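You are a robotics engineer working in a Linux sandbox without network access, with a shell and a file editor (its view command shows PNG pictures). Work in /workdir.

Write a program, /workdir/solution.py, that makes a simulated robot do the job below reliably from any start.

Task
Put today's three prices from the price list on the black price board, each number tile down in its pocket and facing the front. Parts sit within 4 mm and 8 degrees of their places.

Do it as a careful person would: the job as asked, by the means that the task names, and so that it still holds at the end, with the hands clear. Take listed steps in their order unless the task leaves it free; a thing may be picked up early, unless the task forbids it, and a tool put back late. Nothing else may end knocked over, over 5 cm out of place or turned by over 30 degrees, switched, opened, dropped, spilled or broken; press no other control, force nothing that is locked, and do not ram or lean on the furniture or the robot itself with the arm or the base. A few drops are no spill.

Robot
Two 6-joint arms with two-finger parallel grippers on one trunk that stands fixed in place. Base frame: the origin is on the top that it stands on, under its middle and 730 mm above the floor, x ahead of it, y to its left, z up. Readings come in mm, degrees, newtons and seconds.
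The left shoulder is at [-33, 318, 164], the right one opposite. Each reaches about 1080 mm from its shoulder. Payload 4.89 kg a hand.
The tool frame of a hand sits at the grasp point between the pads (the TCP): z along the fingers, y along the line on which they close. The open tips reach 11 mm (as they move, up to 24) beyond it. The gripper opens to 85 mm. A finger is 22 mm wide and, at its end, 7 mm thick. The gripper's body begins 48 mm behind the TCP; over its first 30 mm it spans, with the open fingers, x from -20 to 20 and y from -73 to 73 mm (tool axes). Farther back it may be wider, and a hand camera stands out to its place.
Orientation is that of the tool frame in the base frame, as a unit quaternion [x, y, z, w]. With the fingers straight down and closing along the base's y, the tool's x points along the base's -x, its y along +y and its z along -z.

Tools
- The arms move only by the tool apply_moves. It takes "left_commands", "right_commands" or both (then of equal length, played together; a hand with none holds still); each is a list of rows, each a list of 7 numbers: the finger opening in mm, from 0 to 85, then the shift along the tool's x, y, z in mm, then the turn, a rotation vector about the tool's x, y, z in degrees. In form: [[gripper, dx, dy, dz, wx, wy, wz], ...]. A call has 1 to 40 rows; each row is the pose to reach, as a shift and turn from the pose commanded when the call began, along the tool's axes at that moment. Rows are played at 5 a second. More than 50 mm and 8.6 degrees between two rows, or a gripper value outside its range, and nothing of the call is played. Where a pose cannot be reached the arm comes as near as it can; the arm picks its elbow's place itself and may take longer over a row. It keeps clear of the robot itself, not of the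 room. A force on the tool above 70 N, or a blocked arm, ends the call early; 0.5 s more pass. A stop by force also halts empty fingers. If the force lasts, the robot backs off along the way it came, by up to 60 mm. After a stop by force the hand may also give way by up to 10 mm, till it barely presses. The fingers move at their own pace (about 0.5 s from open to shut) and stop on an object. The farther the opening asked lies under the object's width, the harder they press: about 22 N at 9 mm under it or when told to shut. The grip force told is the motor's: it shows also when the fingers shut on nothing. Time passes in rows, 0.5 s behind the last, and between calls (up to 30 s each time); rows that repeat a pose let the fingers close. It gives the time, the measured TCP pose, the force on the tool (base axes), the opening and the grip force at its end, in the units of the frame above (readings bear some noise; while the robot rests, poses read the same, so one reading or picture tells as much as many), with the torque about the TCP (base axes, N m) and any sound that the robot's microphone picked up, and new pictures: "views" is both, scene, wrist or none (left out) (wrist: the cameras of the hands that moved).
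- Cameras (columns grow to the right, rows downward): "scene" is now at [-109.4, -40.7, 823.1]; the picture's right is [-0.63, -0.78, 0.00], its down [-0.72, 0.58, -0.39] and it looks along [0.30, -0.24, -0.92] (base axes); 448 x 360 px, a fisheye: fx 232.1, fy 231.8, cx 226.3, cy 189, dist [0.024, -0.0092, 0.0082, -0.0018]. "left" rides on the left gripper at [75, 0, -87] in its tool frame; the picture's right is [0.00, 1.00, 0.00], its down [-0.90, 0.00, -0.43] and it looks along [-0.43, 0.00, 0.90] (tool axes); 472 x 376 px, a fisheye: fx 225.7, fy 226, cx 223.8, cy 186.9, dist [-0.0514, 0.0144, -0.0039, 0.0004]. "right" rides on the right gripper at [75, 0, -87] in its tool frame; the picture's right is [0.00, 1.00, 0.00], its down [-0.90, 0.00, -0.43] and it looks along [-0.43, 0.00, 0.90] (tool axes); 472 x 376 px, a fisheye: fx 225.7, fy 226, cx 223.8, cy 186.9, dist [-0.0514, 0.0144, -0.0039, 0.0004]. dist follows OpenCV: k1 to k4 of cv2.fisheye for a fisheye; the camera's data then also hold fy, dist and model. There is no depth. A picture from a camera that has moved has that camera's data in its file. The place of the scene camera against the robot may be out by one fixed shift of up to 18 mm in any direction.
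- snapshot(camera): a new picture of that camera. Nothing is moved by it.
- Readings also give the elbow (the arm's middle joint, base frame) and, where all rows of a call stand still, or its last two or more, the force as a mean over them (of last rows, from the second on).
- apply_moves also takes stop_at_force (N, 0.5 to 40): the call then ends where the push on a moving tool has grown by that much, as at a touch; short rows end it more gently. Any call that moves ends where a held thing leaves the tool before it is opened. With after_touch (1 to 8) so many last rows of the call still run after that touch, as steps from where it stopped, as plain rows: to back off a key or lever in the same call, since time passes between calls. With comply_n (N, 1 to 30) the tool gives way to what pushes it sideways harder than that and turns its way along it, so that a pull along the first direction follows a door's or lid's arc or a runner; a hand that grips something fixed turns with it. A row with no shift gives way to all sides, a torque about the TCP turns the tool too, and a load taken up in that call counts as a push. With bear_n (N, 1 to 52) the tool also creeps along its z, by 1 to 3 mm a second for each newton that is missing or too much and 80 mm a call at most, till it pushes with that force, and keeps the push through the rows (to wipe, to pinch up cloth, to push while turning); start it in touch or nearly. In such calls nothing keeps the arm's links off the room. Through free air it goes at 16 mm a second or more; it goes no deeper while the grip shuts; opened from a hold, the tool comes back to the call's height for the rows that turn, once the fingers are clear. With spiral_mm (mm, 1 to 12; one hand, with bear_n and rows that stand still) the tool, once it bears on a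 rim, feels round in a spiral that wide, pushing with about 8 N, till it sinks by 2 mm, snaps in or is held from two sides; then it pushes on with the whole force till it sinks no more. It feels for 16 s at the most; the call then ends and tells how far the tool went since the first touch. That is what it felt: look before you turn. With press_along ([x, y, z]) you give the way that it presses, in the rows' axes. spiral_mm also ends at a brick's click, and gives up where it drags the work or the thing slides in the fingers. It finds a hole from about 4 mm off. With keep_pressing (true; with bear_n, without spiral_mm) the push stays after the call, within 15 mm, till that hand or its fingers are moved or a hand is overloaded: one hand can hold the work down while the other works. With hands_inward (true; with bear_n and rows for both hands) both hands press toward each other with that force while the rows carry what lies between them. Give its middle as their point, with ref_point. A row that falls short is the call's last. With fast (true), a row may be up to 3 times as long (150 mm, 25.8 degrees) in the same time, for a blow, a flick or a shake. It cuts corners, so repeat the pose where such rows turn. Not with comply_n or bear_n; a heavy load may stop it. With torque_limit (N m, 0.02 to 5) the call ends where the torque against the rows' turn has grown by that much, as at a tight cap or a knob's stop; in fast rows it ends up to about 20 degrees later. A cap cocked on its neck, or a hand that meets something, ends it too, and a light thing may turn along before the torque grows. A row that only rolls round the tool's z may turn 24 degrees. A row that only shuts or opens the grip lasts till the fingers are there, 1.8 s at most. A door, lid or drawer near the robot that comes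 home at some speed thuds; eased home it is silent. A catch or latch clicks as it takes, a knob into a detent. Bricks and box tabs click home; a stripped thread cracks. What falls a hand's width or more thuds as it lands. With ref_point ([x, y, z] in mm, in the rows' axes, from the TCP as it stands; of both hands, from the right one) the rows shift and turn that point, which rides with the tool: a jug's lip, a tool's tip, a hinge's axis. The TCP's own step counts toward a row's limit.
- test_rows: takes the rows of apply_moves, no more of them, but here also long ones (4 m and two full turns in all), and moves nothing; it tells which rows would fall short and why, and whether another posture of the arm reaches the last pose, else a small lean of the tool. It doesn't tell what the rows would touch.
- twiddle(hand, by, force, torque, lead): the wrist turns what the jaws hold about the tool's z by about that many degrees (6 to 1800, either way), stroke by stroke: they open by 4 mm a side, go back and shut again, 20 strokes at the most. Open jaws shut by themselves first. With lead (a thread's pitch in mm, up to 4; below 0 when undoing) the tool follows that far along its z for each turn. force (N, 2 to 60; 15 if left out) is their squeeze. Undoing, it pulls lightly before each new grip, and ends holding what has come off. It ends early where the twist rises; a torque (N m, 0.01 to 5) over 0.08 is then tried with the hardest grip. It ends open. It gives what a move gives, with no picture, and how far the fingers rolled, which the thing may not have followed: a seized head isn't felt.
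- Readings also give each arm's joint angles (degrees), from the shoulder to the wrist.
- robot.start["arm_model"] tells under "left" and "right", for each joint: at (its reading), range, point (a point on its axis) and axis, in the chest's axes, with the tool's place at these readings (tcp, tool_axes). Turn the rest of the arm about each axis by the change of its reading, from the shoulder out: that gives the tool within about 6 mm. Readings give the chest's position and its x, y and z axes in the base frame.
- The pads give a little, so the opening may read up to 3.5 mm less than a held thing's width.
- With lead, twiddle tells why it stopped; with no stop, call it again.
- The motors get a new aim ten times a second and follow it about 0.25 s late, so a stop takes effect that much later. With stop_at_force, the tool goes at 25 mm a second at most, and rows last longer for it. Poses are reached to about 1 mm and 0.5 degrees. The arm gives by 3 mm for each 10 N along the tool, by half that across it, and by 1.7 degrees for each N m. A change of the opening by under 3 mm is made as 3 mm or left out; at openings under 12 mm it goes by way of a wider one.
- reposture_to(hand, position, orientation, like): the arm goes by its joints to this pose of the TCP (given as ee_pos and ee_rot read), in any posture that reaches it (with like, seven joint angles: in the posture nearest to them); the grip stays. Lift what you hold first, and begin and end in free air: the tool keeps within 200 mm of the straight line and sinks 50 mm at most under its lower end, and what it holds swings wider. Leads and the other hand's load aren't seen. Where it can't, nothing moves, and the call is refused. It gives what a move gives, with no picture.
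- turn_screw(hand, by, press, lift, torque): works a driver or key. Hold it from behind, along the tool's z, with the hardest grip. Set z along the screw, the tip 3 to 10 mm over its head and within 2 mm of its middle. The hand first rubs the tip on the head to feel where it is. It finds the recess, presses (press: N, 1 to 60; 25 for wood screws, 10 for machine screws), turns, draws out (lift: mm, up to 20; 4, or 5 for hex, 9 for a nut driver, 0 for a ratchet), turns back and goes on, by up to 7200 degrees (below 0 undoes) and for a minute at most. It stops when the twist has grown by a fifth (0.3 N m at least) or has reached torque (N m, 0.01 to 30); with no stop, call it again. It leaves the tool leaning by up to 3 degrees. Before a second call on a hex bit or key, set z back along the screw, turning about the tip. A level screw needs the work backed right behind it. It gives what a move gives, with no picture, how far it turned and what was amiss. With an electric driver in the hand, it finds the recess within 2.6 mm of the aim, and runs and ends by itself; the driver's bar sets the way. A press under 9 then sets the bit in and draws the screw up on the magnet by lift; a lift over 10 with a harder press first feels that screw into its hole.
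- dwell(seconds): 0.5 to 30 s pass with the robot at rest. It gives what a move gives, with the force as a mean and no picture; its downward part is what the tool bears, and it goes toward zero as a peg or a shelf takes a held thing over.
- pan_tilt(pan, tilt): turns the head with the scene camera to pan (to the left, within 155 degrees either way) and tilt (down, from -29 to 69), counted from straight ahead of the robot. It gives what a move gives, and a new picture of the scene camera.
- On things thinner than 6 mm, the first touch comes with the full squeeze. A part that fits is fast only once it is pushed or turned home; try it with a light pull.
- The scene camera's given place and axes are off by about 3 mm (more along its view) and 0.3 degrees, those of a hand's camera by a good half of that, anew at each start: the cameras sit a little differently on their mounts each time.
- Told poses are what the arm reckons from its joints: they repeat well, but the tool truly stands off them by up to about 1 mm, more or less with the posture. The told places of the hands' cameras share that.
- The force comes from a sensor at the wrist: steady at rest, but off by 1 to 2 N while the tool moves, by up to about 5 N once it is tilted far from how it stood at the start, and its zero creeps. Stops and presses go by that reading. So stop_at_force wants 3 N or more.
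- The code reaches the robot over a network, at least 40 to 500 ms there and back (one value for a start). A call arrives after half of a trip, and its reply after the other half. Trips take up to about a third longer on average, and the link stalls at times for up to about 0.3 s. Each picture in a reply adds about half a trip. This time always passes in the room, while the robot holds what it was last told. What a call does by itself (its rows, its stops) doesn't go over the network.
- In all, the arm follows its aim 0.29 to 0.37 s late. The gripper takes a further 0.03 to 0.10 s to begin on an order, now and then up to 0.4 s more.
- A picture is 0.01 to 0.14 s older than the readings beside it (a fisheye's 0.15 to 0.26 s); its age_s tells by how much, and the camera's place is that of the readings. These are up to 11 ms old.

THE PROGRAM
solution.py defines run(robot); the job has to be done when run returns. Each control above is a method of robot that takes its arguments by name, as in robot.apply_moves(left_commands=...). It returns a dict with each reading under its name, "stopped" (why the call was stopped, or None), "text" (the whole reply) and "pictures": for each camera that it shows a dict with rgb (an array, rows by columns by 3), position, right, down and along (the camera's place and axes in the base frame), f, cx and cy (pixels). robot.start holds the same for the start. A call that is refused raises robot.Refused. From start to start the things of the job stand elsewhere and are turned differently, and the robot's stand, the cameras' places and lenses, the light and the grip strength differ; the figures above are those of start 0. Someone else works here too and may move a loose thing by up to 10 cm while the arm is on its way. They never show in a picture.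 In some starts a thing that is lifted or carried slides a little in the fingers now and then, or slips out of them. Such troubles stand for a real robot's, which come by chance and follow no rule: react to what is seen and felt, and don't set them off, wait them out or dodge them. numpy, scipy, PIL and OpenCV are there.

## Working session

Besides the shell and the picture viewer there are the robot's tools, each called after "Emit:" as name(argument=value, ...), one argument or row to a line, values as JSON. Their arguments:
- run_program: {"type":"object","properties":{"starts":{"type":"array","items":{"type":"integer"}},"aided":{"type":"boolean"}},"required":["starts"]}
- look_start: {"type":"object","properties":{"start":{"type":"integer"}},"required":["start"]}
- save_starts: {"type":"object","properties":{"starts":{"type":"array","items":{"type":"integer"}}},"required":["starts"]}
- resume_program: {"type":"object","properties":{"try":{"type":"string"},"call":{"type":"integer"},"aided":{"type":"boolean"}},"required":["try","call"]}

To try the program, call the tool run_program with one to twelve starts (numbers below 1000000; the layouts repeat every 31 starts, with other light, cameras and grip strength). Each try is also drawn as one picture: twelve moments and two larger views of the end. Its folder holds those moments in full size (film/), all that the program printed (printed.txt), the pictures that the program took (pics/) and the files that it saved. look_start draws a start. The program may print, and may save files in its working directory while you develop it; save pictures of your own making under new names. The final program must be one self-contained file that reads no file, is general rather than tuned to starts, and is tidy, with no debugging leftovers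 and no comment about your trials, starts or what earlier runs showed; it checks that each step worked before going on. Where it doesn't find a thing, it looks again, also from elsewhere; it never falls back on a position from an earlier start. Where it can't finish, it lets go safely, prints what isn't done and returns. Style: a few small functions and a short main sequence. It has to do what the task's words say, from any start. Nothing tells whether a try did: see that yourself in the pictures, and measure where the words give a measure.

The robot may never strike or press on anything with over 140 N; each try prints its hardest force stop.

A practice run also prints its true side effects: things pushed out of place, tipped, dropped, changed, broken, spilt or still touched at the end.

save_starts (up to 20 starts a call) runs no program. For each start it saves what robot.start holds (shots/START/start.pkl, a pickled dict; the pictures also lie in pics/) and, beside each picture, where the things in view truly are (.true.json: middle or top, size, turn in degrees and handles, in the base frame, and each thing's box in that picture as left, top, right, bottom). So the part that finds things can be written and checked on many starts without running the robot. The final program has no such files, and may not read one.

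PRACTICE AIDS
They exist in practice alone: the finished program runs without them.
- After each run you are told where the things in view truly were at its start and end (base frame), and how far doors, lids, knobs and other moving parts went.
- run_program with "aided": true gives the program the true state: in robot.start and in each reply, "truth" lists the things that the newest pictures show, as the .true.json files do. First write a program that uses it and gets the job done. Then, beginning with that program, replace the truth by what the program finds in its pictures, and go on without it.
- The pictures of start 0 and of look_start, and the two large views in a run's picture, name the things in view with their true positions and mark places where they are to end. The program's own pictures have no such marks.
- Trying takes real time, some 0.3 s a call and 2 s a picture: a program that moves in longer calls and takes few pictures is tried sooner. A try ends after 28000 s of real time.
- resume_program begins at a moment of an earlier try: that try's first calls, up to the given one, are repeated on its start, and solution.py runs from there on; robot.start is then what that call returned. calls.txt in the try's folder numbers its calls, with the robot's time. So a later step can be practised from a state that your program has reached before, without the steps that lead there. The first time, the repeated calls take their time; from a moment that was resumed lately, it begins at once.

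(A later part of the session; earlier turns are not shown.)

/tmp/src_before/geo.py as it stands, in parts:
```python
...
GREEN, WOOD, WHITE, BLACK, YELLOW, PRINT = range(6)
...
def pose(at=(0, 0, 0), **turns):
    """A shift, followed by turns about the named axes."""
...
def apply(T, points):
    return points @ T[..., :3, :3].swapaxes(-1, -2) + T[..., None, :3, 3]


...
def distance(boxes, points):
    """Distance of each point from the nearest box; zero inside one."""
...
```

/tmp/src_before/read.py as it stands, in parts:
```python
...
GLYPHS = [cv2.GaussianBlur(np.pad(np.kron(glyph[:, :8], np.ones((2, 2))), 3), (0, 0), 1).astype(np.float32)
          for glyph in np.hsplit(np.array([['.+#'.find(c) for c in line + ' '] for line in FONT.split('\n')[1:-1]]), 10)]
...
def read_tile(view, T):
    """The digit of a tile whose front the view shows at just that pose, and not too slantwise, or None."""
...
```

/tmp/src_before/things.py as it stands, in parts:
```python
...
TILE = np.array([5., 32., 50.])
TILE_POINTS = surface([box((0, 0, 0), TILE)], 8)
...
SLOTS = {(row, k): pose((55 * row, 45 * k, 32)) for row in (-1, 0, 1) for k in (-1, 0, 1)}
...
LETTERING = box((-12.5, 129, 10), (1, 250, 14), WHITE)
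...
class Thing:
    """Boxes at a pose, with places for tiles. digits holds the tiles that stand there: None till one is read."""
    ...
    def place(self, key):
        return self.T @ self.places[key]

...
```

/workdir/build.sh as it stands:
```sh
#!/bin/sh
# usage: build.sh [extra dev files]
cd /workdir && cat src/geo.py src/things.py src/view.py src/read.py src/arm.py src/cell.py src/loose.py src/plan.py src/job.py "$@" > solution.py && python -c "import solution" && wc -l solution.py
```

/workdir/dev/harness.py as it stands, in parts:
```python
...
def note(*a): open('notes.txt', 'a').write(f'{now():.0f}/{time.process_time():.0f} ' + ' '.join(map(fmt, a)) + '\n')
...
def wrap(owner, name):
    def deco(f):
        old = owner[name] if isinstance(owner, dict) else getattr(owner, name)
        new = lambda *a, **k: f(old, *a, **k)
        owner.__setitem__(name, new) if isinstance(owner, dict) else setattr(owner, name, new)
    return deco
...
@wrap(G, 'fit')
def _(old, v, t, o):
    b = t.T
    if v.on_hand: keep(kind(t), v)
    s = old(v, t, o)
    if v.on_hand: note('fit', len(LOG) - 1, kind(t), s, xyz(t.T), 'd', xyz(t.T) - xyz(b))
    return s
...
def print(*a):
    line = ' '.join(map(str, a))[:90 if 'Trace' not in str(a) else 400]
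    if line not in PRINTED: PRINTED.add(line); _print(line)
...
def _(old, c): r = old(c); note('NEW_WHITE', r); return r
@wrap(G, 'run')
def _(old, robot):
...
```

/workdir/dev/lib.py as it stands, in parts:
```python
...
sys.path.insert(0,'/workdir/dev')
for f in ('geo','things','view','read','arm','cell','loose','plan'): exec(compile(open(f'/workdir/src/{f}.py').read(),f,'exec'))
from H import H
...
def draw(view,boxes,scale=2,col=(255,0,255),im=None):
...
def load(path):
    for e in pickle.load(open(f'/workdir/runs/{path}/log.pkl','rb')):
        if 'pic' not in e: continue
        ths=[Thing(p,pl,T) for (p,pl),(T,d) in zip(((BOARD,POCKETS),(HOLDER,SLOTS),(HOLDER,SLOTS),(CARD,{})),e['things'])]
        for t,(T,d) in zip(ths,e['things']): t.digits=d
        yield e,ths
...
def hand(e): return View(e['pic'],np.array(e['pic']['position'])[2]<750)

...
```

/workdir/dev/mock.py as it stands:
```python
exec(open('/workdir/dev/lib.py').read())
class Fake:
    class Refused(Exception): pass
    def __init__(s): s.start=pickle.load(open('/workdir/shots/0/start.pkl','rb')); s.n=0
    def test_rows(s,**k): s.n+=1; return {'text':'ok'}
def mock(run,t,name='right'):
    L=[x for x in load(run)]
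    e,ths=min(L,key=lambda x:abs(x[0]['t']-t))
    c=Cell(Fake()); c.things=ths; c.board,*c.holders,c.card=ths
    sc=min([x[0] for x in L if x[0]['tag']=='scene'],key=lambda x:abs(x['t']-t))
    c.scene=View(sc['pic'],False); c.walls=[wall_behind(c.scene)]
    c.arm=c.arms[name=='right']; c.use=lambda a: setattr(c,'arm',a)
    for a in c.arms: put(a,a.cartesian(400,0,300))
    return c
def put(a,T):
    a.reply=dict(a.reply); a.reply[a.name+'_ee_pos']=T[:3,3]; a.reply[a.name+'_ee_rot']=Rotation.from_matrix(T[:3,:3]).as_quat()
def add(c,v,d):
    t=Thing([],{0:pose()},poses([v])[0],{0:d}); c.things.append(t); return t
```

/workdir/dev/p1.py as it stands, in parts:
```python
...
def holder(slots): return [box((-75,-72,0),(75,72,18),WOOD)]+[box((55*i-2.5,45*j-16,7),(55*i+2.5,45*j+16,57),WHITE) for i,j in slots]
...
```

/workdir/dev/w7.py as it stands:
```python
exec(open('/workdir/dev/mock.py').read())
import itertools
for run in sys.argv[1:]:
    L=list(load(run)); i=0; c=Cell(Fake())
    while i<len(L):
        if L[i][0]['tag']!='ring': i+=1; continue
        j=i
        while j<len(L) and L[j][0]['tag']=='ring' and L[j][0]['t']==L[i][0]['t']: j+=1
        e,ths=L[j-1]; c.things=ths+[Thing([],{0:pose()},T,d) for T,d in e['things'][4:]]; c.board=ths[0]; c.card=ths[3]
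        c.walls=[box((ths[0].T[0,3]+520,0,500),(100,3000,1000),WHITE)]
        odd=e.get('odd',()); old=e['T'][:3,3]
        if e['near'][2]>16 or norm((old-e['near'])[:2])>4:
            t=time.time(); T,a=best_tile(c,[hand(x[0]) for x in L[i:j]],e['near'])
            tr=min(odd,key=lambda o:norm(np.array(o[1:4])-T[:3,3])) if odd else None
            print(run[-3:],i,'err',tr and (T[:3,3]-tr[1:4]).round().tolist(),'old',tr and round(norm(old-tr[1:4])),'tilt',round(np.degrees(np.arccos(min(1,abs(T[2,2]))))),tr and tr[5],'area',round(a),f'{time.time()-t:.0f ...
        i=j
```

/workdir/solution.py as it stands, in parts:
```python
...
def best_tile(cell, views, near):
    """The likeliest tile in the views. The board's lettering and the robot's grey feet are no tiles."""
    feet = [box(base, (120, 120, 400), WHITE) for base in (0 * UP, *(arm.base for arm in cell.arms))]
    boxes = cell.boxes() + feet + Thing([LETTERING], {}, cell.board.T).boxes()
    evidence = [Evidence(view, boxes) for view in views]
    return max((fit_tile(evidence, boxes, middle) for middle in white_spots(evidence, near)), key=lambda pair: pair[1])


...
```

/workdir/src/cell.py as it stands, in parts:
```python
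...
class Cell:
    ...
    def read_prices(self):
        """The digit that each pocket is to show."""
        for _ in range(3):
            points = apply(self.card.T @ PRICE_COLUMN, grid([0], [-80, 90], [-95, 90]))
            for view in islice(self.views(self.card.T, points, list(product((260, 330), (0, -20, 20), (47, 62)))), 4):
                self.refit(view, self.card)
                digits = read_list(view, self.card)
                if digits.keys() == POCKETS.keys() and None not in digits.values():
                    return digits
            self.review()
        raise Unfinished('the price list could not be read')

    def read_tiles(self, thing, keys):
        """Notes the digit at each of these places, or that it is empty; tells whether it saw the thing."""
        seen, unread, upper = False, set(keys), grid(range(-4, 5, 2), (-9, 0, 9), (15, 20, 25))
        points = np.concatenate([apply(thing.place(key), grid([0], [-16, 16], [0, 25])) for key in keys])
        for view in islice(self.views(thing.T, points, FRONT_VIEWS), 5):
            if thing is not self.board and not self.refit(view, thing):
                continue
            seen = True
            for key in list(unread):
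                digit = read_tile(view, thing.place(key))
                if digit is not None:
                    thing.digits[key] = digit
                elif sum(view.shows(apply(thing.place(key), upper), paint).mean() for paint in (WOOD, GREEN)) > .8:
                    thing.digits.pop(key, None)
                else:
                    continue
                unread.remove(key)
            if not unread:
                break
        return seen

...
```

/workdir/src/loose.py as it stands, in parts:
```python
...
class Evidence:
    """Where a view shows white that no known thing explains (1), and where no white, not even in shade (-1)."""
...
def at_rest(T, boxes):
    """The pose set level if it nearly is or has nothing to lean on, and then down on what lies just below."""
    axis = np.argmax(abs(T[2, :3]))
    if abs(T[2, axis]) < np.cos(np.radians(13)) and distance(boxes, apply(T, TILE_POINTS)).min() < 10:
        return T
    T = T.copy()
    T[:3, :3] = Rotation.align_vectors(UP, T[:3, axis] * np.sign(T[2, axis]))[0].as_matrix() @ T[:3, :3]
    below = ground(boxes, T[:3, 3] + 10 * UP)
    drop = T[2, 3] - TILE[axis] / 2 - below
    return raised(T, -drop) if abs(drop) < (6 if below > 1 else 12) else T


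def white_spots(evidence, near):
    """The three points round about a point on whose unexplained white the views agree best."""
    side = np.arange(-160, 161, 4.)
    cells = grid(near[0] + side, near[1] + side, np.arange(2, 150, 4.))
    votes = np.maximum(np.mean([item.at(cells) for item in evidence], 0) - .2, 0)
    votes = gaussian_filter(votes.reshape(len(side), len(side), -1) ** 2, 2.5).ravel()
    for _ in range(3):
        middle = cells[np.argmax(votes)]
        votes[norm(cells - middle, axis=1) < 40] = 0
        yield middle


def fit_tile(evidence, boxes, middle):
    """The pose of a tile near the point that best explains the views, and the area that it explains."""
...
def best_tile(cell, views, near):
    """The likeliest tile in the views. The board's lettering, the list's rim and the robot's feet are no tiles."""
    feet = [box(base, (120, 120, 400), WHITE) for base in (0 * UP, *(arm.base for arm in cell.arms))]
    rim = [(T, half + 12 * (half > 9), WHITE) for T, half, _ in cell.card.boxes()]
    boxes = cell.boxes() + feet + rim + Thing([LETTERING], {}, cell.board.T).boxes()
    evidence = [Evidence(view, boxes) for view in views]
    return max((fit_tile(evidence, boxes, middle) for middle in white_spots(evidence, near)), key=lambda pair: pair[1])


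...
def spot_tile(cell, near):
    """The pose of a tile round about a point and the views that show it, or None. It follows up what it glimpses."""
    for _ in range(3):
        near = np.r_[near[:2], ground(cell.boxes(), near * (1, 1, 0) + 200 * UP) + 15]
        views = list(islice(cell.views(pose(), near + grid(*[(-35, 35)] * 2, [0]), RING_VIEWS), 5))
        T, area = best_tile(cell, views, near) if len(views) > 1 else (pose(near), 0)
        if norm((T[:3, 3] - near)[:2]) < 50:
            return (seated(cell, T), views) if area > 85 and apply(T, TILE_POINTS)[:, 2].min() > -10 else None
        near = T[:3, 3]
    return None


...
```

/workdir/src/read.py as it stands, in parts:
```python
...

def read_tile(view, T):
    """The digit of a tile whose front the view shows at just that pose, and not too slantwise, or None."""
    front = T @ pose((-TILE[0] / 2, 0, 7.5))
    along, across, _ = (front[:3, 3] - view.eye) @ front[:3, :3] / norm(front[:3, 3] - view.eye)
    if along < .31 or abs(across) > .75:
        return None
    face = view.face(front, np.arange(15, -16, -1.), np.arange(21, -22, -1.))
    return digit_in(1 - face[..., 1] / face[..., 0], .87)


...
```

```bash
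cd /workdir && python - <<'E'
def sub(f,a,b):
    s=open(f'src/{f}.py').read(); assert s.count(a)==1,(f,a,s.count(a)); open(f'src/{f}.py','w').write(s.replace(a,b))
sub('loose','''    rim = [(T, half + 12 * (half > 9), WHITE) for T, half, _ in cell.card.boxes()]
    boxes = cell.boxes() + feet + rim + Thing([LETTERING], {}, cell.board.T).boxes()
    evidence = [Evidence(view, boxes) for view in views]
''','''    rim = [(T, half + 10 * (half > 9), WHITE) for T, half, _ in cell.card.boxes()]
    boxes = cell.boxes() + feet + Thing([LETTERING], {}, cell.board.T).boxes()
    evidence = [Evidence(view, boxes + rim) for view in views]
''')
E
grep -h -A1 FIT_TILE runs/01[6-9]*/notes.txt runs/02*/notes.txt | grep -v '^--' | paste - - | awk -F'\t' '{n=split($1,w," "); if (w[n]<260) print w[n], $1, substr($2,1,120)}' | sort -n | cut -c1-220 | sed 's/\.0\([],]\)/\1/g' | head -30
export OMP_NUM_THREADS=1 OPENBLAS_NUM_THREADS=1; (python dev/w7.py 022_start196 > /tmp/a.txt & python dev/w7.py 022_start197 > /tmp/b.txt; wait); cat /tmp/a.txt /tmp/b.txt
```

```text
0 346/39 FIT_TILE 37 5 [235, -81, 71] [85, -235, -30] [0.26, 0, 0.97] 0 346/39   TRUE {('seven', 178, -470, 16, 9, 90)}
11 401/49 FIT_TILE 47 5 [250, -150, 35] [237, 16, -5] [0.34, 0.26, 0.9] 11 401/49   TRUE {('seven', 178, -470, 16, 9, 90)}
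76 376/44 FIT_TILE 42 5 [85, -235, 15] [250, -150, 29] [0.93, 0.13, 0.33] 76 376/44   TRUE {('seven', 178, -470, 16, 9, 90)}
91 810/84 FIT_TILE 67 5 [287, -308, 71] [242, -309, 51] [0.23, 0.15, 0.96] 91 810/84   TRUE {('zero', 247, -309, 47, -106, 180)}
101 277/29 FIT_TILE 29 5 [238, -268, 35] [233, -278, 44] [0.41, 0.91, 0.02] 101 277/29   TRUE {('eight', 237, -268, 33, -90, 0)}
127 525/56 FIT_TILE 47 5 [238, -269, 35] [232, -275, 45] [0.42, 0.91, 0.02] 127 525/56   TRUE {('eight', 237, -268, 33, -90, 0)}
128.25 241/26 FIT_TILE 24 5 [137.4, -167.3, 35.15] [-23.5, -34.9, 12, 0, 0, 67.5] 128.25 241/26   TRUE {('eight', 144, -203, 46, -90, 23)}
172.29 742/61 FIT_TILE 55 5 [236.41, -173.19, 71] [74.1, -195, 16, 69.7, 68.6, 68.6] 172.29 742/61   TRUE {('eight', 75, -195, 16, 0, 90)}
174.15 999/71 FIT_TILE 77 5 [338.5, -278.3, 107.15] [337.4, -263.7, 107.8, -60.3, -2.3, 0.2] 174.15 999/71   TRUE {('four', 337, -263, 106, -90, 62)}
197 624/74 FIT_TILE 65 5 [235, -164, 35] [236, -168, 36] [0, 0, 1] 197 624/74   TRUE {('seven', 178, -470, 16, 9, 90), ('eight', 237, -168, 33, -90, 0)}
198.0 293/30 FIT_TILE 29 5 [-23.47, -34.91, 15] [-15.7, -39.6, 19.7, 58.1, 52.8, 46.4] 198.0 293/30   TRUE {('eight', 144, -203, 46, -90, 23)}
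204 369/41 FIT_TILE 36 5 [238, -268, 35] [231, -268, 35] [0.26, 0.01, 0.96] 204 369/41   TRUE {('eight', 237, -268, 33, -90, 0)}
208 262/28 FIT_TILE 29 5 [237, -268, 35] [235, -280, 49] [0.2, 0.97, 0.13] 208 262/28   TRUE {('eight', 237, -271, 38, -90, 9)}
227 533/57 FIT_TILE 38 5 [164, -6, 71] [161, -3, 90] [0.21, 0.97, 0.12] 227 533/57   TRUE {('zero', 161, -2, 74, 78, 90)}
232 1783/151 FIT_TILE 107 5 [423, -310, 15] [422, -309, -7] [0.38, 0.93, 0.02] 232 1783/151   TRUE {('seven', 650, -390, 3, -39, 90)}
235 1999/179 FIT_TILE 129 5 [422, -309, 15] [422, -308, -7] [0.4, 0.92, 0.02] 235 1999/179   TRUE {('seven', 650, -390, 3, -39, 90)}
235 785/82 FIT_TILE 54 5 [422, -296, 15] [423, -310, -6] [0.47, 0.88, 0.05] 235 785/82   TRUE {('seven', 650, -390, 3, -39, 90)}
243.58 762/63 FIT_TILE 60 5 [74.08, -194.96, 15] [235, -169.7, 13.7, 69.5, -69.1, 69.5] 243.58 762/63   TRUE {('eight', 75, -195, 16, 0, 90)}
244 931/94 FIT_TILE 75 5 [159, 38, 71] [163, 32, 85] [0, 1, 0] 244 931/94   TRUE {('zero', 162, 32, 74, -102, 90)}
253 194/29 FIT_TILE 25 5 [238, -252, 35] [236, -257, 35] [0, 0, 1] 253 194/29   TRUE {('seven', 237, -258, 33, -91, 0)}
253 853/85 FIT_TILE 70 5 [161, -3, 71] [159, -2, 77] [0.16, 0.97, 0.18] 253 853/85   TRUE {('zero', 161, -2, 74, 78, 90)}
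258 170/28 FIT_TILE 21 5 [271, -331, 35] [285, -340, 73] [0.14, 0.86, 0.48] 258 170/28   TRUE {('seven', 287, -342, 70, -90, 60)}
196 27 err [-1.0, -1.0, -0.0] old 2 tilt 90 90 area 1412 8s
196 38 err [-1.0, -0.0, -0.0] old 1 tilt 90 90 area 1378 7s
196 49 err [4.0, -0.0, -1.0] old 247 tilt 90 90 area 281 7s
196 54 err [-273.0, 216.0, 62.0] old 241 tilt 74 90 area 91 7s
196 60 err [-0.0, 1.0, 0.0] old 1 tilt 0 0 area 632 7s
196 73 err [0.0, -0.0, 0.0] old 0 tilt 90 90 area 654 7s
197 32 err [-1.0, -1.0, 1.0] old 1 tilt 86 90 area 1012 7s
197 45 err [2.0, 0.0, -0.0] old 2 tilt 90 90 area 1461 6s
197 67 err [1.0, 2.0, -2.0] old 3 tilt 90 90 area 287 8s
197 72 err [2.0, 0.0, 5.0] old 5 tilt 90 90 area 386 8s
197 101 err [2.0, 1.0, -2.0] old 3 tilt 90 90 area 340 8s
```

```bash
cd /workdir && python - <<'E'
def sub(f,a,b):
    s=open(f'src/{f}.py').read(); assert s.count(a)==1,(f,a,s.count(a)); open(f'src/{f}.py','w').write(s.replace(a,b))
sub('loose','''    rim = [(T, half + 10 * (half > 9), WHITE) for T, half, _ in cell.card.boxes()]
''','')
sub('loose','''    evidence = [Evidence(view, boxes + rim) for view in views]
    return max((fit_tile(evidence, boxes, middle) for middle in white_spots(evidence, near)), key=lambda pair: pair[1])
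''','''    evidence = [Evidence(view, boxes) for view in views]
    fits = [fit_tile(evidence, boxes, middle) for middle in white_spots(evidence, near, cell.card.boxes())]
    return max(fits, key=lambda pair: pair[1] * (distance(cell.card.boxes(), pair[0][None, :3, 3])[0] > 2))
''')
sub('loose','''def white_spots(evidence, near):
    """The three points round about a point on whose unexplained white the views agree best."""
''','''def white_spots(evidence, near, white_boxes):
    """The three points round about a point, clear of the boxes, on whose unexplained white the views agree best."""
''')
sub('loose',"for item in evidence], 0) - .2, 0)\n","for item in evidence], 0) - .2, 0) * (distance(white_boxes, cells) > 14)\n")
sub('loose',"lambda pair: pair[1] * (distance(cell.card.boxes(), pair[0][None, :3, 3])[0] > 2))","lambda pair: pair[1])")
sub('loose',"The board's lettering, the list's rim and the robot's feet are no tiles.","The board's lettering and the robot's grey feet are no tiles.")
E
export OMP_NUM_THREADS=1 OPENBLAS_NUM_THREADS=1; (python dev/w7.py 022_start196 > /tmp/a.txt & python dev/w7.py 022_start197 > /tmp/b.txt; wait); cat /tmp/a.txt /tmp/b.txt
cat > dev/y5.py <<'E'
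exec(open('/workdir/dev/mock.py').read())
L=list(load(sys.argv[1])); i=int(sys.argv[2]); ims=[]
for e,ths in L[i:i+4]:
    v=hand(e); im=draw(v,ths[3].boxes(),1); im=draw(v,[(e['T'],TILE/2,0)],1,(0,0,255),im); ims.append(im[:260])
cv2.imwrite('dev/out.png',np.vstack([np.hstack(ims[:2]),np.hstack(ims[2:])]))
E
python dev/y5.py 022_start196 54
```

```text
196 27 err [-1.0, -1.0, -0.0] old 2 tilt 90 90 area 1412 8s
196 38 err [-1.0, -0.0, -0.0] old 1 tilt 90 90 area 1378 7s
196 49 err [-227.0, 81.0, 17.0] old 247 tilt 88 90 area 308 7s
196 54 err [-232.0, 83.0, -9.0] old 241 tilt 90 90 area 219 8s
196 60 err [-0.0, 1.0, 0.0] old 1 tilt 0 0 area 632 7s
196 73 err [0.0, -0.0, 0.0] old 0 tilt 90 90 area 654 7s
197 32 err [0.0, 0.0, -0.0] old 1 tilt 90 90 area 1315 7s
197 45 err [2.0, 0.0, -0.0] old 2 tilt 90 90 area 1461 6s
197 67 err [1.0, 2.0, -2.0] old 3 tilt 90 90 area 295 8s
197 72 err [2.0, 0.0, 5.0] old 5 tilt 90 90 area 398 7s
197 101 err [2.0, 1.0, -2.0] old 3 tilt 90 90 area 353 7s
```

View /workdir/dev/out.png

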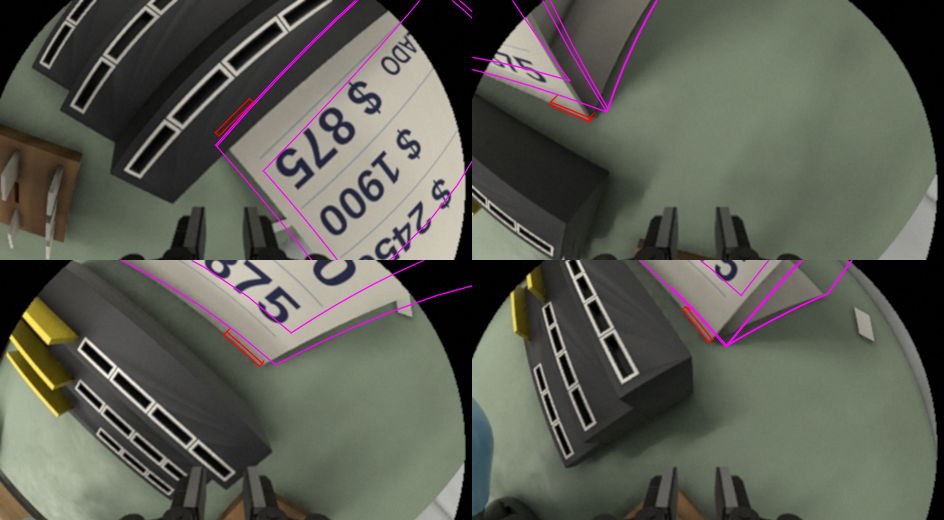

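```bash
cd /workdir && python - <<'E'
def sub(f,a,b):
    s=open(f'src/{f}.py').read(); assert s.count(a)==1,(f,a,s.count(a)); open(f'src/{f}.py','w').write(s.replace(a,b))
sub('loose','''    evidence = [Evidence(view, boxes) for view in views]
    fits = [fit_tile(evidence, boxes, middle) for middle in white_spots(evidence, near, cell.card.boxes())]
''','''    rim = [(T, half + 10 * (half > 9), WHITE) for T, half, _ in cell.card.boxes()]
    evidence = [Evidence(view, boxes + rim) for view in views]
    fits = [fit_tile(evidence, boxes, middle) for middle in white_spots(evidence, near)]
''')
sub('loose','''def white_spots(evidence, near, white_boxes):
    """The three points round about a point, clear of the boxes, on whose unexplained white the views agree best."""
''','''def white_spots(evidence, near):
    """The three points round about a point on whose unexplained white the views agree best."""
''')
sub('loose'," * (distance(white_boxes, cells) > 14)\n","\n")
sub('loose',"The board's lettering and the robot's grey feet are no tiles.","The board's lettering, the list's rim and the robot's feet are no tiles.")
sub('loose','''    axis = np.argmax(abs(T[2, :3]))
    if abs(T[2, axis]) < np.cos(np.radians(13)) and distance(boxes, apply(T, TILE_POINTS)).min() < 10:
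''','''    axis, points = np.argmax(abs(T[2, :3])), apply(T, TILE_POINTS)
    if abs(T[2, axis]) < np.cos(np.radians(13)) and distance(boxes, points).min() < 10 and points[:, 2].min() > -3:
''')
sub('loose',"if area > 85 and apply(T, TILE_POINTS)[:, 2].min() > -10 else None","if area > 100 and T[2, 3] > 0 else None")
E
export OMP_NUM_THREADS=1 OPENBLAS_NUM_THREADS=1; (python dev/w7.py 022_start196 > /tmp/a.txt & python dev/w7.py 022_start197 > /tmp/b.txt; wait); cat /tmp/a.txt /tmp/b.txt
```

```text
196 27 err [-1.0, -1.0, -0.0] old 2 tilt 90 90 area 1412 8s
196 38 err [-1.0, -0.0, -0.0] old 1 tilt 90 90 area 1378 7s
196 49 err [4.0, -0.0, -1.0] old 247 tilt 90 90 area 281 8s
196 54 err [-273.0, 216.0, 62.0] old 241 tilt 74 90 area 91 8s
196 60 err [-0.0, 1.0, 0.0] old 1 tilt 0 0 area 632 7s
196 73 err [0.0, -0.0, 0.0] old 0 tilt 90 90 area 654 8s
197 32 err [0.0, -0.0, -0.0] old 1 tilt 90 90 area 998 7s
197 45 err [2.0, 0.0, -0.0] old 2 tilt 90 90 area 1461 6s
197 67 err [1.0, 2.0, -2.0] old 3 tilt 90 90 area 287 8s
197 72 err [2.0, 0.0, 5.0] old 5 tilt 90 90 area 386 7s
197 101 err [2.0, 1.0, -2.0] old 3 tilt 90 90 area 340 7s
```

```bash
cd /workdir && python - <<'E'
def sub(f,a,b):
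    s=open(f'src/{f}.py').read(); assert s.count(a)==1,(f,a,s.count(a)); open(f'src/{f}.py','w').write(s.replace(a,b))
sub('read','''def read_tile(view, T):
    """The digit of a tile whose front the view shows at just that pose, and not too slantwise, or None."""
    front = T @ pose((-TILE[0] / 2, 0, 7.5))
''','''def read_tile(view, T, play=4):
    """The digit of a tile that the view shows within so many mm of that pose, and not too slantwise, or None."""
    front = T @ pose((-TILE[0] / 2, 0, 6.5))
''')
sub('read',"np.arange(15, -16, -1.), np.arange(21, -22, -1.))","np.arange(10.5 + play, -11 - play, -1), np.arange(16.5 + play, -17 - play, -1))")
sub('cell',"digit = read_tile(view, thing.place(key))","digit = read_tile(view, thing.place(key), 2.5 if thing is self.board else 4.5)")
sub('read',"play=4)","play=4.5)")
sub('cell','''        for _ in range(3):
            if self.read_tiles(holder, list(SLOTS)):
''','''        keys = [key for key in SLOTS if distance(self.boxes(holder), holder.place(key)[None, :3, 3])[0] > 0]
        for _ in range(3):
            if self.read_tiles(holder, keys):
''')
s=open('dev/harness.py').read()
s=s.replace('''@wrap(G, 'run')''','''@wrap(G, 'read_tile')
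def _(old, v, T, play=4.5):
    r = old(v, T, play)
    if play < 3:
        face = v.face(T @ pose((-2.5, 0, 6.5)), np.arange(19, -20, -1.), np.arange(25, -26, -1.))
        ms = [cv2.matchTemplate(1 - face[..., 1] / face[..., 0], g, cv2.TM_CCOEFF_NORMED) for g in GLYPHS]
        d = int(np.argmax([m.max() for m in ms])); row, col = np.unravel_index(ms[d].argmax(), ms[d].shape)
        note('  fit 0 offs', r, d, 8.5 - col, 8.5 - row, float(ms[d].max()))
    return r
@wrap(G, 'run')''').replace("def _(old, v, t, o):\n    b = t.T","def _(old, v, t, o, **k):\n    if k: return old(v, t, o, **k)\n    b = t.T")
open('dev/harness.py','w').write(s)
E
./build.sh dev/harness.py; python - <<'E'
used=[*range(14),15,19,20,22,24,27,29,*range(95,102),112,113,117,127,143,*range(157,165),*range(167,177),178,*range(180,184),*range(185,189),*range(195,199),205,208,210,212,215]
nat=[157,158,159,160,161,162,163,164,167,168,169,170]
print(sorted(set(range(31))-{n%31 for n in nat}))
print([217+k for k in sorted(set(range(31))-{n%31 for n in nat})])
E
```

```text
1325 solution.py
[0, 1, 10, 11, 16, 17, 18, 19, 20, 21, 22, 23, 24, 25, 26, 27, 28, 29, 30]
[217, 218, 227, 228, 233, 234, 235, 236, 237, 238, 239, 240, 241, 242, 243, 244, 245, 246, 247]
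```

Emit:
run_program(
  starts=[217,218,227,228,233,234,235,236,237,238,239,240],
)

```text
start 217: the program ran to its end; ended at 818 s after 546 calls; force stops 0; side effects: none; picture: runs/023_start217/film.png
truly, at the start (base frame, mm): number two tile middle [178.0, 144.0, 32.0], turned -93.0 degrees; number four tile middle [123.0, 147.0, 32.0], turned -93.0 degrees; number five tile middle [273.0, -351.0, 32.0], turned -70.0 degrees; number zero tile middle [235.0, 187.0, 32.0], turned -93.0 degrees; number one tile middle [180.0, 189.0, 32.0], turned -93.0 degrees; number nine tile middle [170.0, -389.0, 32.0], turned -70.0 degrees; number zero tile middle [233.0, 142.0, 32.0], turned -93.0 degrees; number zero tile middle [231.0, 97.0, 32.0], turned -93.0 degrees; number eight tile middle [252.0, -454.0, 32.0], turned -70.0 degrees; number seven tile middle [237.0, -412.0, 32.0], turned -70.0 degrees; number five tile middle [288.0, -393.0, 32.0], turned -70.0 degrees; price list middle [578.0, -98.0, 133.0], turned -98.0 degrees
truly, at the end (base frame, mm): number two tile middle [337.0, -128.0, 105.0], turned -90.0 degrees; number four tile middle [337.0, -168.0, 105.0], turned -90.0 degrees; number five tile middle [337.0, -208.0, 105.0], turned -90.0 degrees; number zero tile middle [337.0, -248.0, 105.0], turned -91.0 degrees; number one tile middle [287.0, -128.0, 69.0], turned -90.0 degrees; number nine tile middle [287.0, -168.0, 69.0], turned -90.0 degrees; number zero tile middle [287.0, -209.0, 69.0], turned -89.0 degrees; number zero tile middle [287.0, -248.0, 69.0], turned -90.0 degrees; number eight tile middle [237.0, -169.0, 33.0], turned -90.0 degrees; number seven tile middle [237.0, -208.0, 33.0], turned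 -90.0 degrees; number five tile middle [237.0, -248.0, 33.0], turned -90.0 degrees
end 818 1023

start 218: the program ran to its end; ended at 570 s after 284 calls; force stops 0; side effects: none; picture: runs/023_start218/film.png
truly, at the start (base frame, mm): number two tile middle [382.0, 136.0, 32.0], turned -100.0 degrees; number four tile middle [327.0, 146.0, 32.0], turned -100.0 degrees; number five tile middle [381.0, -326.0, 32.0], turned -90.0 degrees; number zero tile middle [443.0, 171.0, 32.0], turned -100.0 degrees; number one tile middle [389.0, 181.0, 32.0], turned -100.0 degrees; number nine tile middle [271.0, -325.0, 32.0], turned -90.0 degrees; number zero tile middle [436.0, 127.0, 32.0], turned -100.0 degrees; number zero tile middle [428.0, 83.0, 32.0], turned -100.0 degrees; number eight tile middle [325.0, -415.0, 32.0], turned -90.0 degrees; number seven tile middle [326.0, -370.0, 32.0], turned -90.0 degrees; number five tile middle [381.0, -371.0, 32.0], turned -90.0 degrees; number six tile middle [380.0, -416.0, 32.0], turned -90.0 degrees; number three tile middle [374.0, 92.0, 32.0], turned -100.0 degrees; number six tile middle [326.0, -325.0, 32.0], turned -90.0 degrees; tile holder middle [326.0, -370.0, 9.0], turned -90.0 degrees; price list middle [586.0, -209.0, 133.0], turned -98.0 degrees
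truly, at the end (base frame, mm): number two tile middle [337.0, -128.0, 105.0], turned -90.0 degrees; number four tile middle [337.0, -168.0, 105.0], turned -90.0 degrees; number five tile middle [337.0, -208.0, 105.0], turned -90.0 degrees; number zero tile middle [337.0, -248.0, 105.0], turned -90.0 degrees; number one tile middle [287.0, -128.0, 69.0], turned -90.0 degrees; number nine tile middle [287.0, -168.0, 69.0], turned -90.0 degrees; number zero tile middle [287.0, -208.0, 69.0], turned -90.0 degrees; number zero tile middle [287.0, -248.0, 69.0], turned -90.0 degrees; number eight tile middle [236.0, -168.0, 33.0], turned -90.0 degrees; number seven tile middle [237.0, -208.0, 33.0], turned -90.0 degrees; number five tile middle [237.0, -248.0, 33.0], turned -90.0 degrees
end 570 685

start 227: the program ran to its end; ended at 1057 s after 1126 calls; force stops 0; side effects: none; picture: runs/023_start227/film.png
truly, at the start (base frame, mm): number two tile middle [227.0, 73.0, 32.0], turned -98.0 degrees; number four tile middle [172.0, 80.0, 32.0], turned -98.0 degrees; number five tile middle [299.0, -466.0, 32.0], turned -79.0 degrees; number zero tile middle [287.0, 110.0, 32.0], turned -98.0 degrees; number one tile middle [233.0, 117.0, 32.0], turned -98.0 degrees; number nine tile middle [191.0, -486.0, 32.0], turned -79.0 degrees; number zero tile middle [281.0, 65.0, 32.0], turned -98.0 degrees; number zero tile middle [275.0, 20.0, 32.0], turned -98.0 degrees; number eight tile middle [262.0, -564.0, 32.0], turned -79.0 degrees; number seven tile middle [254.0, -520.0, 32.0], turned -79.0 degrees; number five tile middle [308.0, -510.0, 32.0], turned -79.0 degrees; price list middle [503.0, -122.0, 133.0], turned -88.0 degrees
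truly, at the end (base frame, mm): number two tile middle [337.0, -228.0, 105.0], turned -90.0 degrees; number four tile middle [337.0, -268.0, 105.0], turned -90.0 degrees; number five tile middle [337.0, -308.0, 105.0], turned -89.0 degrees; number zero tile middle [337.0, -348.0, 105.0], turned -90.0 degrees; number one tile middle [287.0, -228.0, 69.0], turned -90.0 degrees; number nine tile middle [287.0, -268.0, 69.0], turned -90.0 degrees; number zero tile middle [287.0, -308.0, 69.0], turned -90.0 degrees; number zero tile middle [287.0, -348.0, 69.0], turned -90.0 degrees; number eight tile middle [237.0, -268.0, 33.0], turned -90.0 degrees; number seven tile middle [237.0, -308.0, 33.0], turned -90.0 degrees; number five tile middle [237.0, -348.0, 33.0], turned -89.0 degrees; mill rotor middle [420.0, 535.0, 66.0], turned -90.0 degrees
end 1057 1545

start 228: the program ran to its end; ended at 1708 s after 1287 calls; force stops 0; side effects: none; picture: runs/023_start228/film.png
truly, at the start (base frame, mm): number two tile middle [85.0, 218.0, 32.0], turned -99.0 degrees; number five tile middle [266.0, -299.0, 32.0], turned -64.0 degrees; number zero tile middle [146.0, 254.0, 32.0], turned -99.0 degrees; number one tile middle [92.0, 263.0, 32.0], turned -99.0 degrees; number nine tile middle [167.0, -348.0, 32.0], turned -64.0 degrees; number zero tile middle [139.0, 210.0, 32.0], turned -99.0 degrees; number zero tile middle [132.0, 165.0, 32.0], turned -99.0 degrees; number eight tile middle [256.0, -404.0, 32.0], turned -64.0 degrees; number seven tile middle [236.0, -364.0, 32.0], turned -64.0 degrees; number five tile middle [286.0, -340.0, 32.0], turned -64.0 degrees; price list middle [383.0, 2.0, 133.0], turned -79.0 degrees;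 number six tile middle [306.0, -380.0, 32.0], turned -64.0 degrees; number six tile middle [217.0, -323.0, 32.0], turned -64.0 degrees; tile holder middle [236.0, -364.0, 9.0], turned -64.0 degrees
truly, at the end (base frame, mm): number two tile middle [187.0, -78.0, 105.0], turned -90.0 degrees; number four tile middle [187.0, -118.0, 105.0], turned -90.0 degrees; number five tile middle [187.0, -158.0, 105.0], turned -90.0 degrees; number zero tile middle [187.0, -198.0, 105.0], turned -90.0 degrees; number one tile middle [137.0, -78.0, 69.0], turned -90.0 degrees; number nine tile middle [137.0, -118.0, 69.0], turned -90.0 degrees; number zero tile middle [137.0, -158.0, 69.0], turned -90.0 degrees; number zero tile middle [137.0, -198.0, 69.0], turned -90.0 degrees; number eight tile middle [87.0, -118.0, 33.0], turned -90.0 degrees; number seven tile middle [87.0, -158.0, 33.0], turned -90.0 degrees; number five tile middle [87.0, -198.0, 33.0], turned -90.0 degrees
end 1708 2169

start 233: the program ran to its end; ended at 604 s after 296 calls; force stops 0; side effects: none; picture: runs/023_start233/film.png
truly, at the start (base frame, mm): number two tile middle [355.0, 164.0, 32.0], turned -79.0 degrees; number four tile middle [301.0, 153.0, 32.0], turned -79.0 degrees; number five tile middle [398.0, -362.0, 32.0], turned -105.0 degrees; number zero tile middle [400.0, 219.0, 32.0], turned -79.0 degrees; number one tile middle [346.0, 208.0, 32.0], turned -79.0 degrees; number nine tile middle [292.0, -333.0, 32.0], turned -105.0 degrees; number zero tile middle [409.0, 175.0, 32.0], turned -79.0 degrees; number zero tile middle [418.0, 130.0, 32.0], turned -79.0 degrees; number eight tile middle [322.0, -434.0, 32.0], turned -105.0 degrees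; number seven tile middle [334.0, -391.0, 32.0], turned -105.0 degrees; number five tile middle [387.0, -405.0, 32.0], turned -105.0 degrees; price list middle [569.0, -54.0, 133.0], turned -86.0 degrees; number six tile middle [345.0, -347.0, 32.0], turned -105.0 degrees; number six tile middle [375.0, -449.0, 32.0], turned -105.0 degrees; number three tile middle [364.0, 120.0, 32.0], turned -79.0 degrees; tile holder middle [334.0, -391.0, 9.0], turned -105.0 degrees
truly, at the end (base frame, mm): number two tile middle [337.0, -128.0, 105.0], turned -89.0 degrees; number four tile middle [337.0, -168.0, 105.0], turned -90.0 degrees; number five tile middle [337.0, -208.0, 105.0], turned -90.0 degrees; number zero tile middle [337.0, -248.0, 105.0], turned -89.0 degrees; number one tile middle [287.0, -128.0, 69.0], turned -90.0 degrees; number nine tile middle [287.0, -168.0, 69.0], turned -90.0 degrees; number zero tile middle [287.0, -208.0, 69.0], turned -90.0 degrees; number zero tile middle [287.0, -248.0, 69.0], turned -90.0 degrees; number eight tile middle [237.0, -168.0, 33.0], turned -90.0 degrees; number seven tile middle [237.0, -208.0, 33.0], turned -89.0 degrees; number five tile middle [237.0, -248.0, 33.0], turned -90.0 degrees
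end 604 682

start 234: the program ran to its end; ended at 659 s after 454 calls; force stops 0; side effects: none; picture: runs/023_start234/film.png
truly, at the start (base frame, mm): number two tile middle [278.0, 73.0, 32.0], turned -56.0 degrees; number four tile middle [233.0, 42.0, 32.0], turned -56.0 degrees; number five tile middle [340.0, -470.0, 32.0], turned -99.0 degrees; number zero tile middle [299.0, 141.0, 32.0], turned -56.0 degrees; number one tile middle [253.0, 110.0, 32.0], turned -56.0 degrees; number nine tile middle [231.0, -453.0, 32.0], turned -99.0 degrees; number zero tile middle [324.0, 104.0, 32.0], turned -56.0 degrees; number zero tile middle [349.0, 66.0, 32.0], turned -56.0 degrees; number eight tile middle [272.0, -551.0, 32.0], turned -99.0 degrees; number seven tile middle [279.0, -506.0, 32.0], turned -99.0 degrees; number five tile middle [333.0, -515.0, 32.0], turned -99.0 degrees; price list middle [615.0, -252.0, 133.0], turned -89.0 degrees; number three tile middle [304.0, 36.0, 32.0], turned -56.0 degrees; tile holder middle [278.0, 73.0, 9.0], turned -56.0 degrees; number three tile middle [208.0, 80.0, 32.0], turned -56.0 degrees
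truly, at the end (base frame, mm): number two tile middle [337.0, -228.0, 105.0], turned -90.0 degrees; number four tile middle [337.0, -268.0, 105.0], turned -90.0 degrees; number five tile middle [337.0, -309.0, 105.0], turned -90.0 degrees; number zero tile middle [337.0, -348.0, 105.0], turned -90.0 degrees; number one tile middle [287.0, -228.0, 69.0], turned -90.0 degrees; number nine tile middle [287.0, -268.0, 69.0], turned -90.0 degrees; number zero tile middle [287.0, -309.0, 69.0], turned -90.0 degrees; number zero tile middle [286.0, -348.0, 69.0], turned -90.0 degrees; number eight tile middle [237.0, -269.0, 33.0], turned -90.0 degrees; number seven tile middle [237.0, -309.0, 33.0], turned -91.0 degrees; number five tile middle [237.0, -348.0, 33.0], turned -90.0 degrees; mill rotor middle [420.0, 535.0, 66.0], turned -90.0 degrees
end 659 795

start 235: the program ran to its end; ended at 653 s after 377 calls; force stops 0; side effects: none; picture: runs/023_start235/film.png
truly, at the start (base frame, mm): number two tile middle [327.0, 108.0, 32.0], turned -119.0 degrees; number four tile middle [279.0, 135.0, 32.0], turned -119.0 degrees; number five tile middle [435.0, -434.0, 32.0], turned -103.0 degrees; number zero tile middle [397.0, 120.0, 32.0], turned -119.0 degrees; number one tile middle [349.0, 147.0, 32.0], turned -119.0 degrees; number nine tile middle [328.0, -408.0, 32.0], turned -103.0 degrees; number zero tile middle [375.0, 81.0, 32.0], turned -119.0 degrees; number zero tile middle [353.0, 42.0, 32.0], turned -119.0 degrees; number eight tile middle [360.0, -509.0, 32.0], turned -103.0 degrees; number seven tile middle [371.0, -465.0, 32.0], turned -103.0 degrees; number five tile middle [424.0, -478.0, 32.0], turned -103.0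 degrees; price list middle [601.0, -276.0, 133.0], turned -87.0 degrees; number three tile middle [305.0, 69.0, 32.0], turned -119.0 degrees; tile holder middle [327.0, 108.0, 9.0], turned -119.0 degrees; number three tile middle [301.0, 174.0, 32.0], turned -119.0 degrees; number six tile middle [414.0, -522.0, 32.0], turned -103.0 degrees
truly, at the end (base frame, mm): number two tile middle [337.0, -178.0, 105.0], turned -90.0 degrees; number four tile middle [337.0, -218.0, 105.0], turned -89.0 degrees; number five tile middle [337.0, -258.0, 105.0], turned -90.0 degrees; number zero tile middle [337.0, -298.0, 105.0], turned -90.0 degrees; number one tile middle [287.0, -178.0, 69.0], turned -89.0 degrees; number nine tile middle [287.0, -218.0, 69.0], turned -90.0 degrees; number zero tile middle [287.0, -258.0, 69.0], turned -90.0 degrees; number zero tile middle [287.0, -299.0, 69.0], turned -90.0 degrees; number eight tile middle [237.0, -218.0, 33.0], turned -89.0 degrees; number seven tile middle [237.0, -258.0, 33.0], turned -90.0 degrees; number five tile middle [237.0, -298.0, 33.0], turned -90.0 degrees
end 652 783

start 236: the program ran to its end; ended at 553 s after 419 calls; force stops 0; side effects: none; picture: runs/023_start236/film.png
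truly, at the start (base frame, mm): number two tile middle [109.0, 211.0, 32.0], turned -123.0 degrees; number four tile middle [63.0, 241.0, 32.0], turned -123.0 degrees; number five tile middle [281.0, -269.0, 32.0], turned -79.0 degrees; number zero tile middle [179.0, 218.0, 32.0], turned -123.0 degrees; number one tile middle [133.0, 248.0, 32.0], turned -123.0 degrees; number nine tile middle [173.0, -290.0, 32.0], turned -79.0 degrees; number zero tile middle [155.0, 180.0, 32.0], turned -123.0 degrees; number zero tile middle [130.0, 143.0, 32.0], turned -123.0 degrees; number eight tile middle [245.0, -368.0, 32.0], turned -79.0 degrees; number seven tile middle [236.0, -324.0, 32.0], turned -79.0 degrees; number five tile middle [290.0, -313.0, 32.0], turned -79.0 degrees; price list middle [388.0, 6.0, 133.0], turned -76.0 degrees; number six tile middle [299.0, -357.0, 32.0], turned -79.0 degrees; number six tile middle [227.0, -280.0, 32.0], turned -79.0 degrees; tile holder middle [236.0, -324.0, 9.0], turned -79.0 degrees
truly, at the end (base frame, mm): number two tile middle [187.0, -79.0, 105.0], turned -90.0 degrees; number four tile middle [186.0, -119.0, 105.0], turned -90.0 degrees; number five tile middle [187.0, -158.0, 105.0], turned -89.0 degrees; number zero tile middle [187.0, -198.0, 105.0], turned -90.0 degrees; number one tile middle [137.0, -78.0, 69.0], turned -90.0 degrees; number nine tile middle [137.0, -118.0, 69.0], turned -90.0 degrees; number zero tile middle [137.0, -158.0, 69.0], turned -90.0 degrees; number zero tile middle [137.0, -198.0, 69.0], turned -90.0 degrees; number eight tile middle [87.0, -118.0, 33.0], turned -90.0 degrees; number seven tile middle [87.0, -158.0, 33.0], turned -90.0 degrees; number five tile middle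 [87.0, -198.0, 33.0], turned -90.0 degrees
end 553 733

start 237: the program ran to its end; ended at 725 s after 537 calls; force stops 0; side effects: none; picture: runs/023_start237/film.png
truly, at the start (base frame, mm): number two tile middle [351.0, 21.0, 32.0], turned -78.0 degrees; number four tile middle [298.0, 10.0, 32.0], turned -78.0 degrees; number five tile middle [304.0, -496.0, 32.0], turned -101.0 degrees; number zero tile middle [396.0, 77.0, 32.0], turned -78.0 degrees; number one tile middle [342.0, 65.0, 32.0], turned -78.0 degrees; number nine tile middle [196.0, -474.0, 32.0], turned -101.0 degrees; number zero tile middle [405.0, 33.0, 32.0], turned -78.0 degrees; number zero tile middle [415.0, -11.0, 32.0], turned -78.0 degrees; number eight tile middle [232.0, -573.0, 32.0], turned -101.0 degrees; number seven tile middle [241.0, -529.0, 32.0], turned -101.0 degrees; number five tile middle [295.0, -540.0, 32.0], turned -101.0 degrees; number three tile middle [361.0, -23.0, 32.0], turned -78.0 degrees; number three tile middle [288.0, 54.0, 32.0], turned -78.0 degrees; tile holder middle [351.0, 21.0, 9.0], turned -78.0 degrees; price list middle [497.0, -331.0, 133.0], turned -103.0 degrees
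truly, at the end (base frame, mm): number two tile middle [337.0, -228.0, 105.0], turned -89.0 degrees; number four tile middle [337.0, -269.0, 105.0], turned -90.0 degrees; number five tile middle [337.0, -308.0, 105.0], turned -90.0 degrees; number zero tile middle [337.0, -348.0, 105.0], turned -90.0 degrees; number one tile middle [287.0, -228.0, 69.0], turned -89.0 degrees; number nine tile middle [287.0, -268.0, 69.0], turned -90.0 degrees; number zero tile middle [287.0, -308.0, 69.0], turned -90.0 degrees; number zero tile middle [287.0, -348.0, 69.0], turned -90.0 degrees; number eight tile middle [237.0, -268.0, 33.0], turned -90.0 degrees; number seven tile middle [237.0, -308.0, 33.0], turned -90.0 degrees; number five tile middle [237.0, -348.0, 33.0], turned -90.0 degrees; mill rotor middle [420.0, 535.0, 66.0], turned -90.0 degrees
end 725 904

start 238: the program ran to its end; ended at 639 s after 368 calls; force stops 0; side effects: none; picture: runs/023_start238/film.png
truly, at the start (base frame, mm): number two tile middle [371.0, 166.0, 32.0], turned -81.0 degrees; number four tile middle [316.0, 157.0, 32.0], turned -81.0 degrees; number five tile middle [346.0, -396.0, 32.0], turned -118.0 degrees; number zero tile middle [419.0, 218.0, 32.0], turned -81.0 degrees; number one tile middle [364.0, 210.0, 32.0], turned -81.0 degrees; number nine tile middle [248.0, -345.0, 32.0], turned -118.0 degrees; number zero tile middle [425.0, 174.0, 32.0], turned -81.0 degrees; number zero tile middle [432.0, 129.0, 32.0], turned -81.0 degrees; number eight tile middle [255.0, -450.0, 32.0], turned -118.0 degrees; number seven tile middle [276.0, -411.0, 32.0], turned -118.0 degrees; number five tile middle [325.0, -436.0, 32.0], turned -118.0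 degrees; price list middle [605.0, -155.0, 133.0], turned -92.0 degrees; number three tile middle [378.0, 121.0, 32.0], turned -81.0 degrees; tile holder middle [371.0, 166.0, 9.0], turned -81.0 degrees
truly, at the end (base frame, mm): number two tile middle [337.0, -129.0, 105.0], turned -90.0 degrees; number four tile middle [337.0, -169.0, 105.0], turned -90.0 degrees; number five tile middle [337.0, -209.0, 105.0], turned -90.0 degrees; number zero tile middle [337.0, -248.0, 105.0], turned -91.0 degrees; number one tile middle [286.0, -129.0, 69.0], turned -90.0 degrees; number nine tile middle [287.0, -168.0, 69.0], turned -90.0 degrees; number zero tile middle [287.0, -208.0, 69.0], turned -90.0 degrees; number zero tile middle [287.0, -248.0, 69.0], turned -90.0 degrees; number eight tile middle [237.0, -169.0, 33.0], turned -90.0 degrees; number seven tile middle [237.0, -208.0, 33.0], turned -90.0 degrees; number five tile middle [237.0, -248.0, 33.0], turned -90.0 degrees
end 639 766

start 239: the program ran to its end; ended at 1084 s after 617 calls; force stops 0; side effects: none; picture: runs/023_start239/film.png
truly, at the start (base frame, mm): number two tile middle [262.0, 69.0, 32.0], turned -93.0 degrees; number four tile middle [207.0, 72.0, 32.0], turned -93.0 degrees; number five tile middle [317.0, -425.0, 32.0], turned -60.0 degrees; number zero tile middle [319.0, 111.0, 32.0], turned -93.0 degrees; number one tile middle [264.0, 114.0, 32.0], turned -93.0 degrees; number nine tile middle [222.0, -480.0, 32.0], turned -60.0 degrees; number zero tile middle [317.0, 66.0, 32.0], turned -93.0 degrees; number zero tile middle [314.0, 21.0, 32.0], turned -93.0 degrees; number eight tile middle [314.0, -531.0, 32.0], turned -60.0 degrees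; number seven tile middle [292.0, -492.0, 32.0], turned -60.0 degrees; number five tile middle [340.0, -464.0, 32.0], turned -60.0 degrees; number three tile middle [259.0, 24.0, 32.0], turned -93.0 degrees; tile holder middle [262.0, 69.0, 9.0], turned -93.0 degrees; price list middle [576.0, -217.0, 133.0], turned -98.0 degrees; number three tile middle [209.0, 117.0, 32.0], turned -93.0 degrees
truly, at the end (base frame, mm): number two tile middle [337.0, -228.0, 105.0], turned -90.0 degrees; number four tile middle [337.0, -268.0, 105.0], turned -90.0 degrees; number five tile middle [337.0, -308.0, 105.0], turned -90.0 degrees; number zero tile middle [337.0, -348.0, 105.0], turned -90.0 degrees; number one tile middle [287.0, -228.0, 69.0], turned -90.0 degrees; number nine tile middle [287.0, -268.0, 69.0], turned -90.0 degrees; number zero tile middle [287.0, -308.0, 69.0], turned -90.0 degrees; number zero tile middle [287.0, -348.0, 69.0], turned -90.0 degrees; number eight tile middle [237.0, -268.0, 33.0], turned -90.0 degrees; number seven tile middle [237.0, -308.0, 33.0], turned -90.0 degrees; number five tile middle [237.0, -348.0, 33.0], turned -90.0 degrees; mill rotor middle [420.0, 535.0, 66.0], turned -90.0 degrees
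end 1084 1239

start 240: the program ran to its end; ended at 550 s after 328 calls; force stops 0; side effects: none; picture: runs/023_start240/film.png
truly, at the start (base frame, mm): number two tile middle [228.0, 112.0, 32.0], turned -87.0 degrees; number four tile middle [173.0, 110.0, 32.0], turned -87.0 degrees; number five tile middle [339.0, -427.0, 32.0], turned -107.0 degrees; number zero tile middle [280.0, 160.0, 32.0], turned -87.0 degrees; number one tile middle [225.0, 157.0, 32.0], turned -87.0 degrees; number nine tile middle [234.0, -394.0, 32.0], turned -107.0 degrees; number zero tile middle [283.0, 115.0, 32.0], turned -87.0 degrees; number zero tile middle [285.0, 70.0, 32.0], turned -87.0 degrees; number eight tile middle [260.0, -496.0, 32.0], turned -107.0 degrees; number seven tile middle [274.0, -453.0, 32.0], turned -107.0 degrees; number five tile middle [326.0, -470.0, 32.0], turned -107.0 degrees; price list middle [557.0, -117.0, 133.0], turned -78.0 degrees
truly, at the end (base frame, mm): number two tile middle [337.0, -178.0, 105.0], turned -90.0 degrees; number four tile middle [337.0, -218.0, 105.0], turned -90.0 degrees; number five tile middle [337.0, -258.0, 105.0], turned -90.0 degrees; number zero tile middle [337.0, -298.0, 105.0], turned -90.0 degrees; number one tile middle [287.0, -178.0, 69.0], turned -90.0 degrees; number nine tile middle [287.0, -218.0, 69.0], turned -91.0 degrees; number zero tile middle [287.0, -258.0, 69.0], turned -90.0 degrees; number zero tile middle [287.0, -298.0, 69.0], turned -90.0 degrees; number eight tile middle [237.0, -218.0, 33.0], turned -90.0 degrees; number seven tile middle [237.0, -258.0, 33.0], turned -90.0 degrees; number five tile middle [237.0, -298.0, 33.0], turned -90.0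 degrees
end 550 673
```

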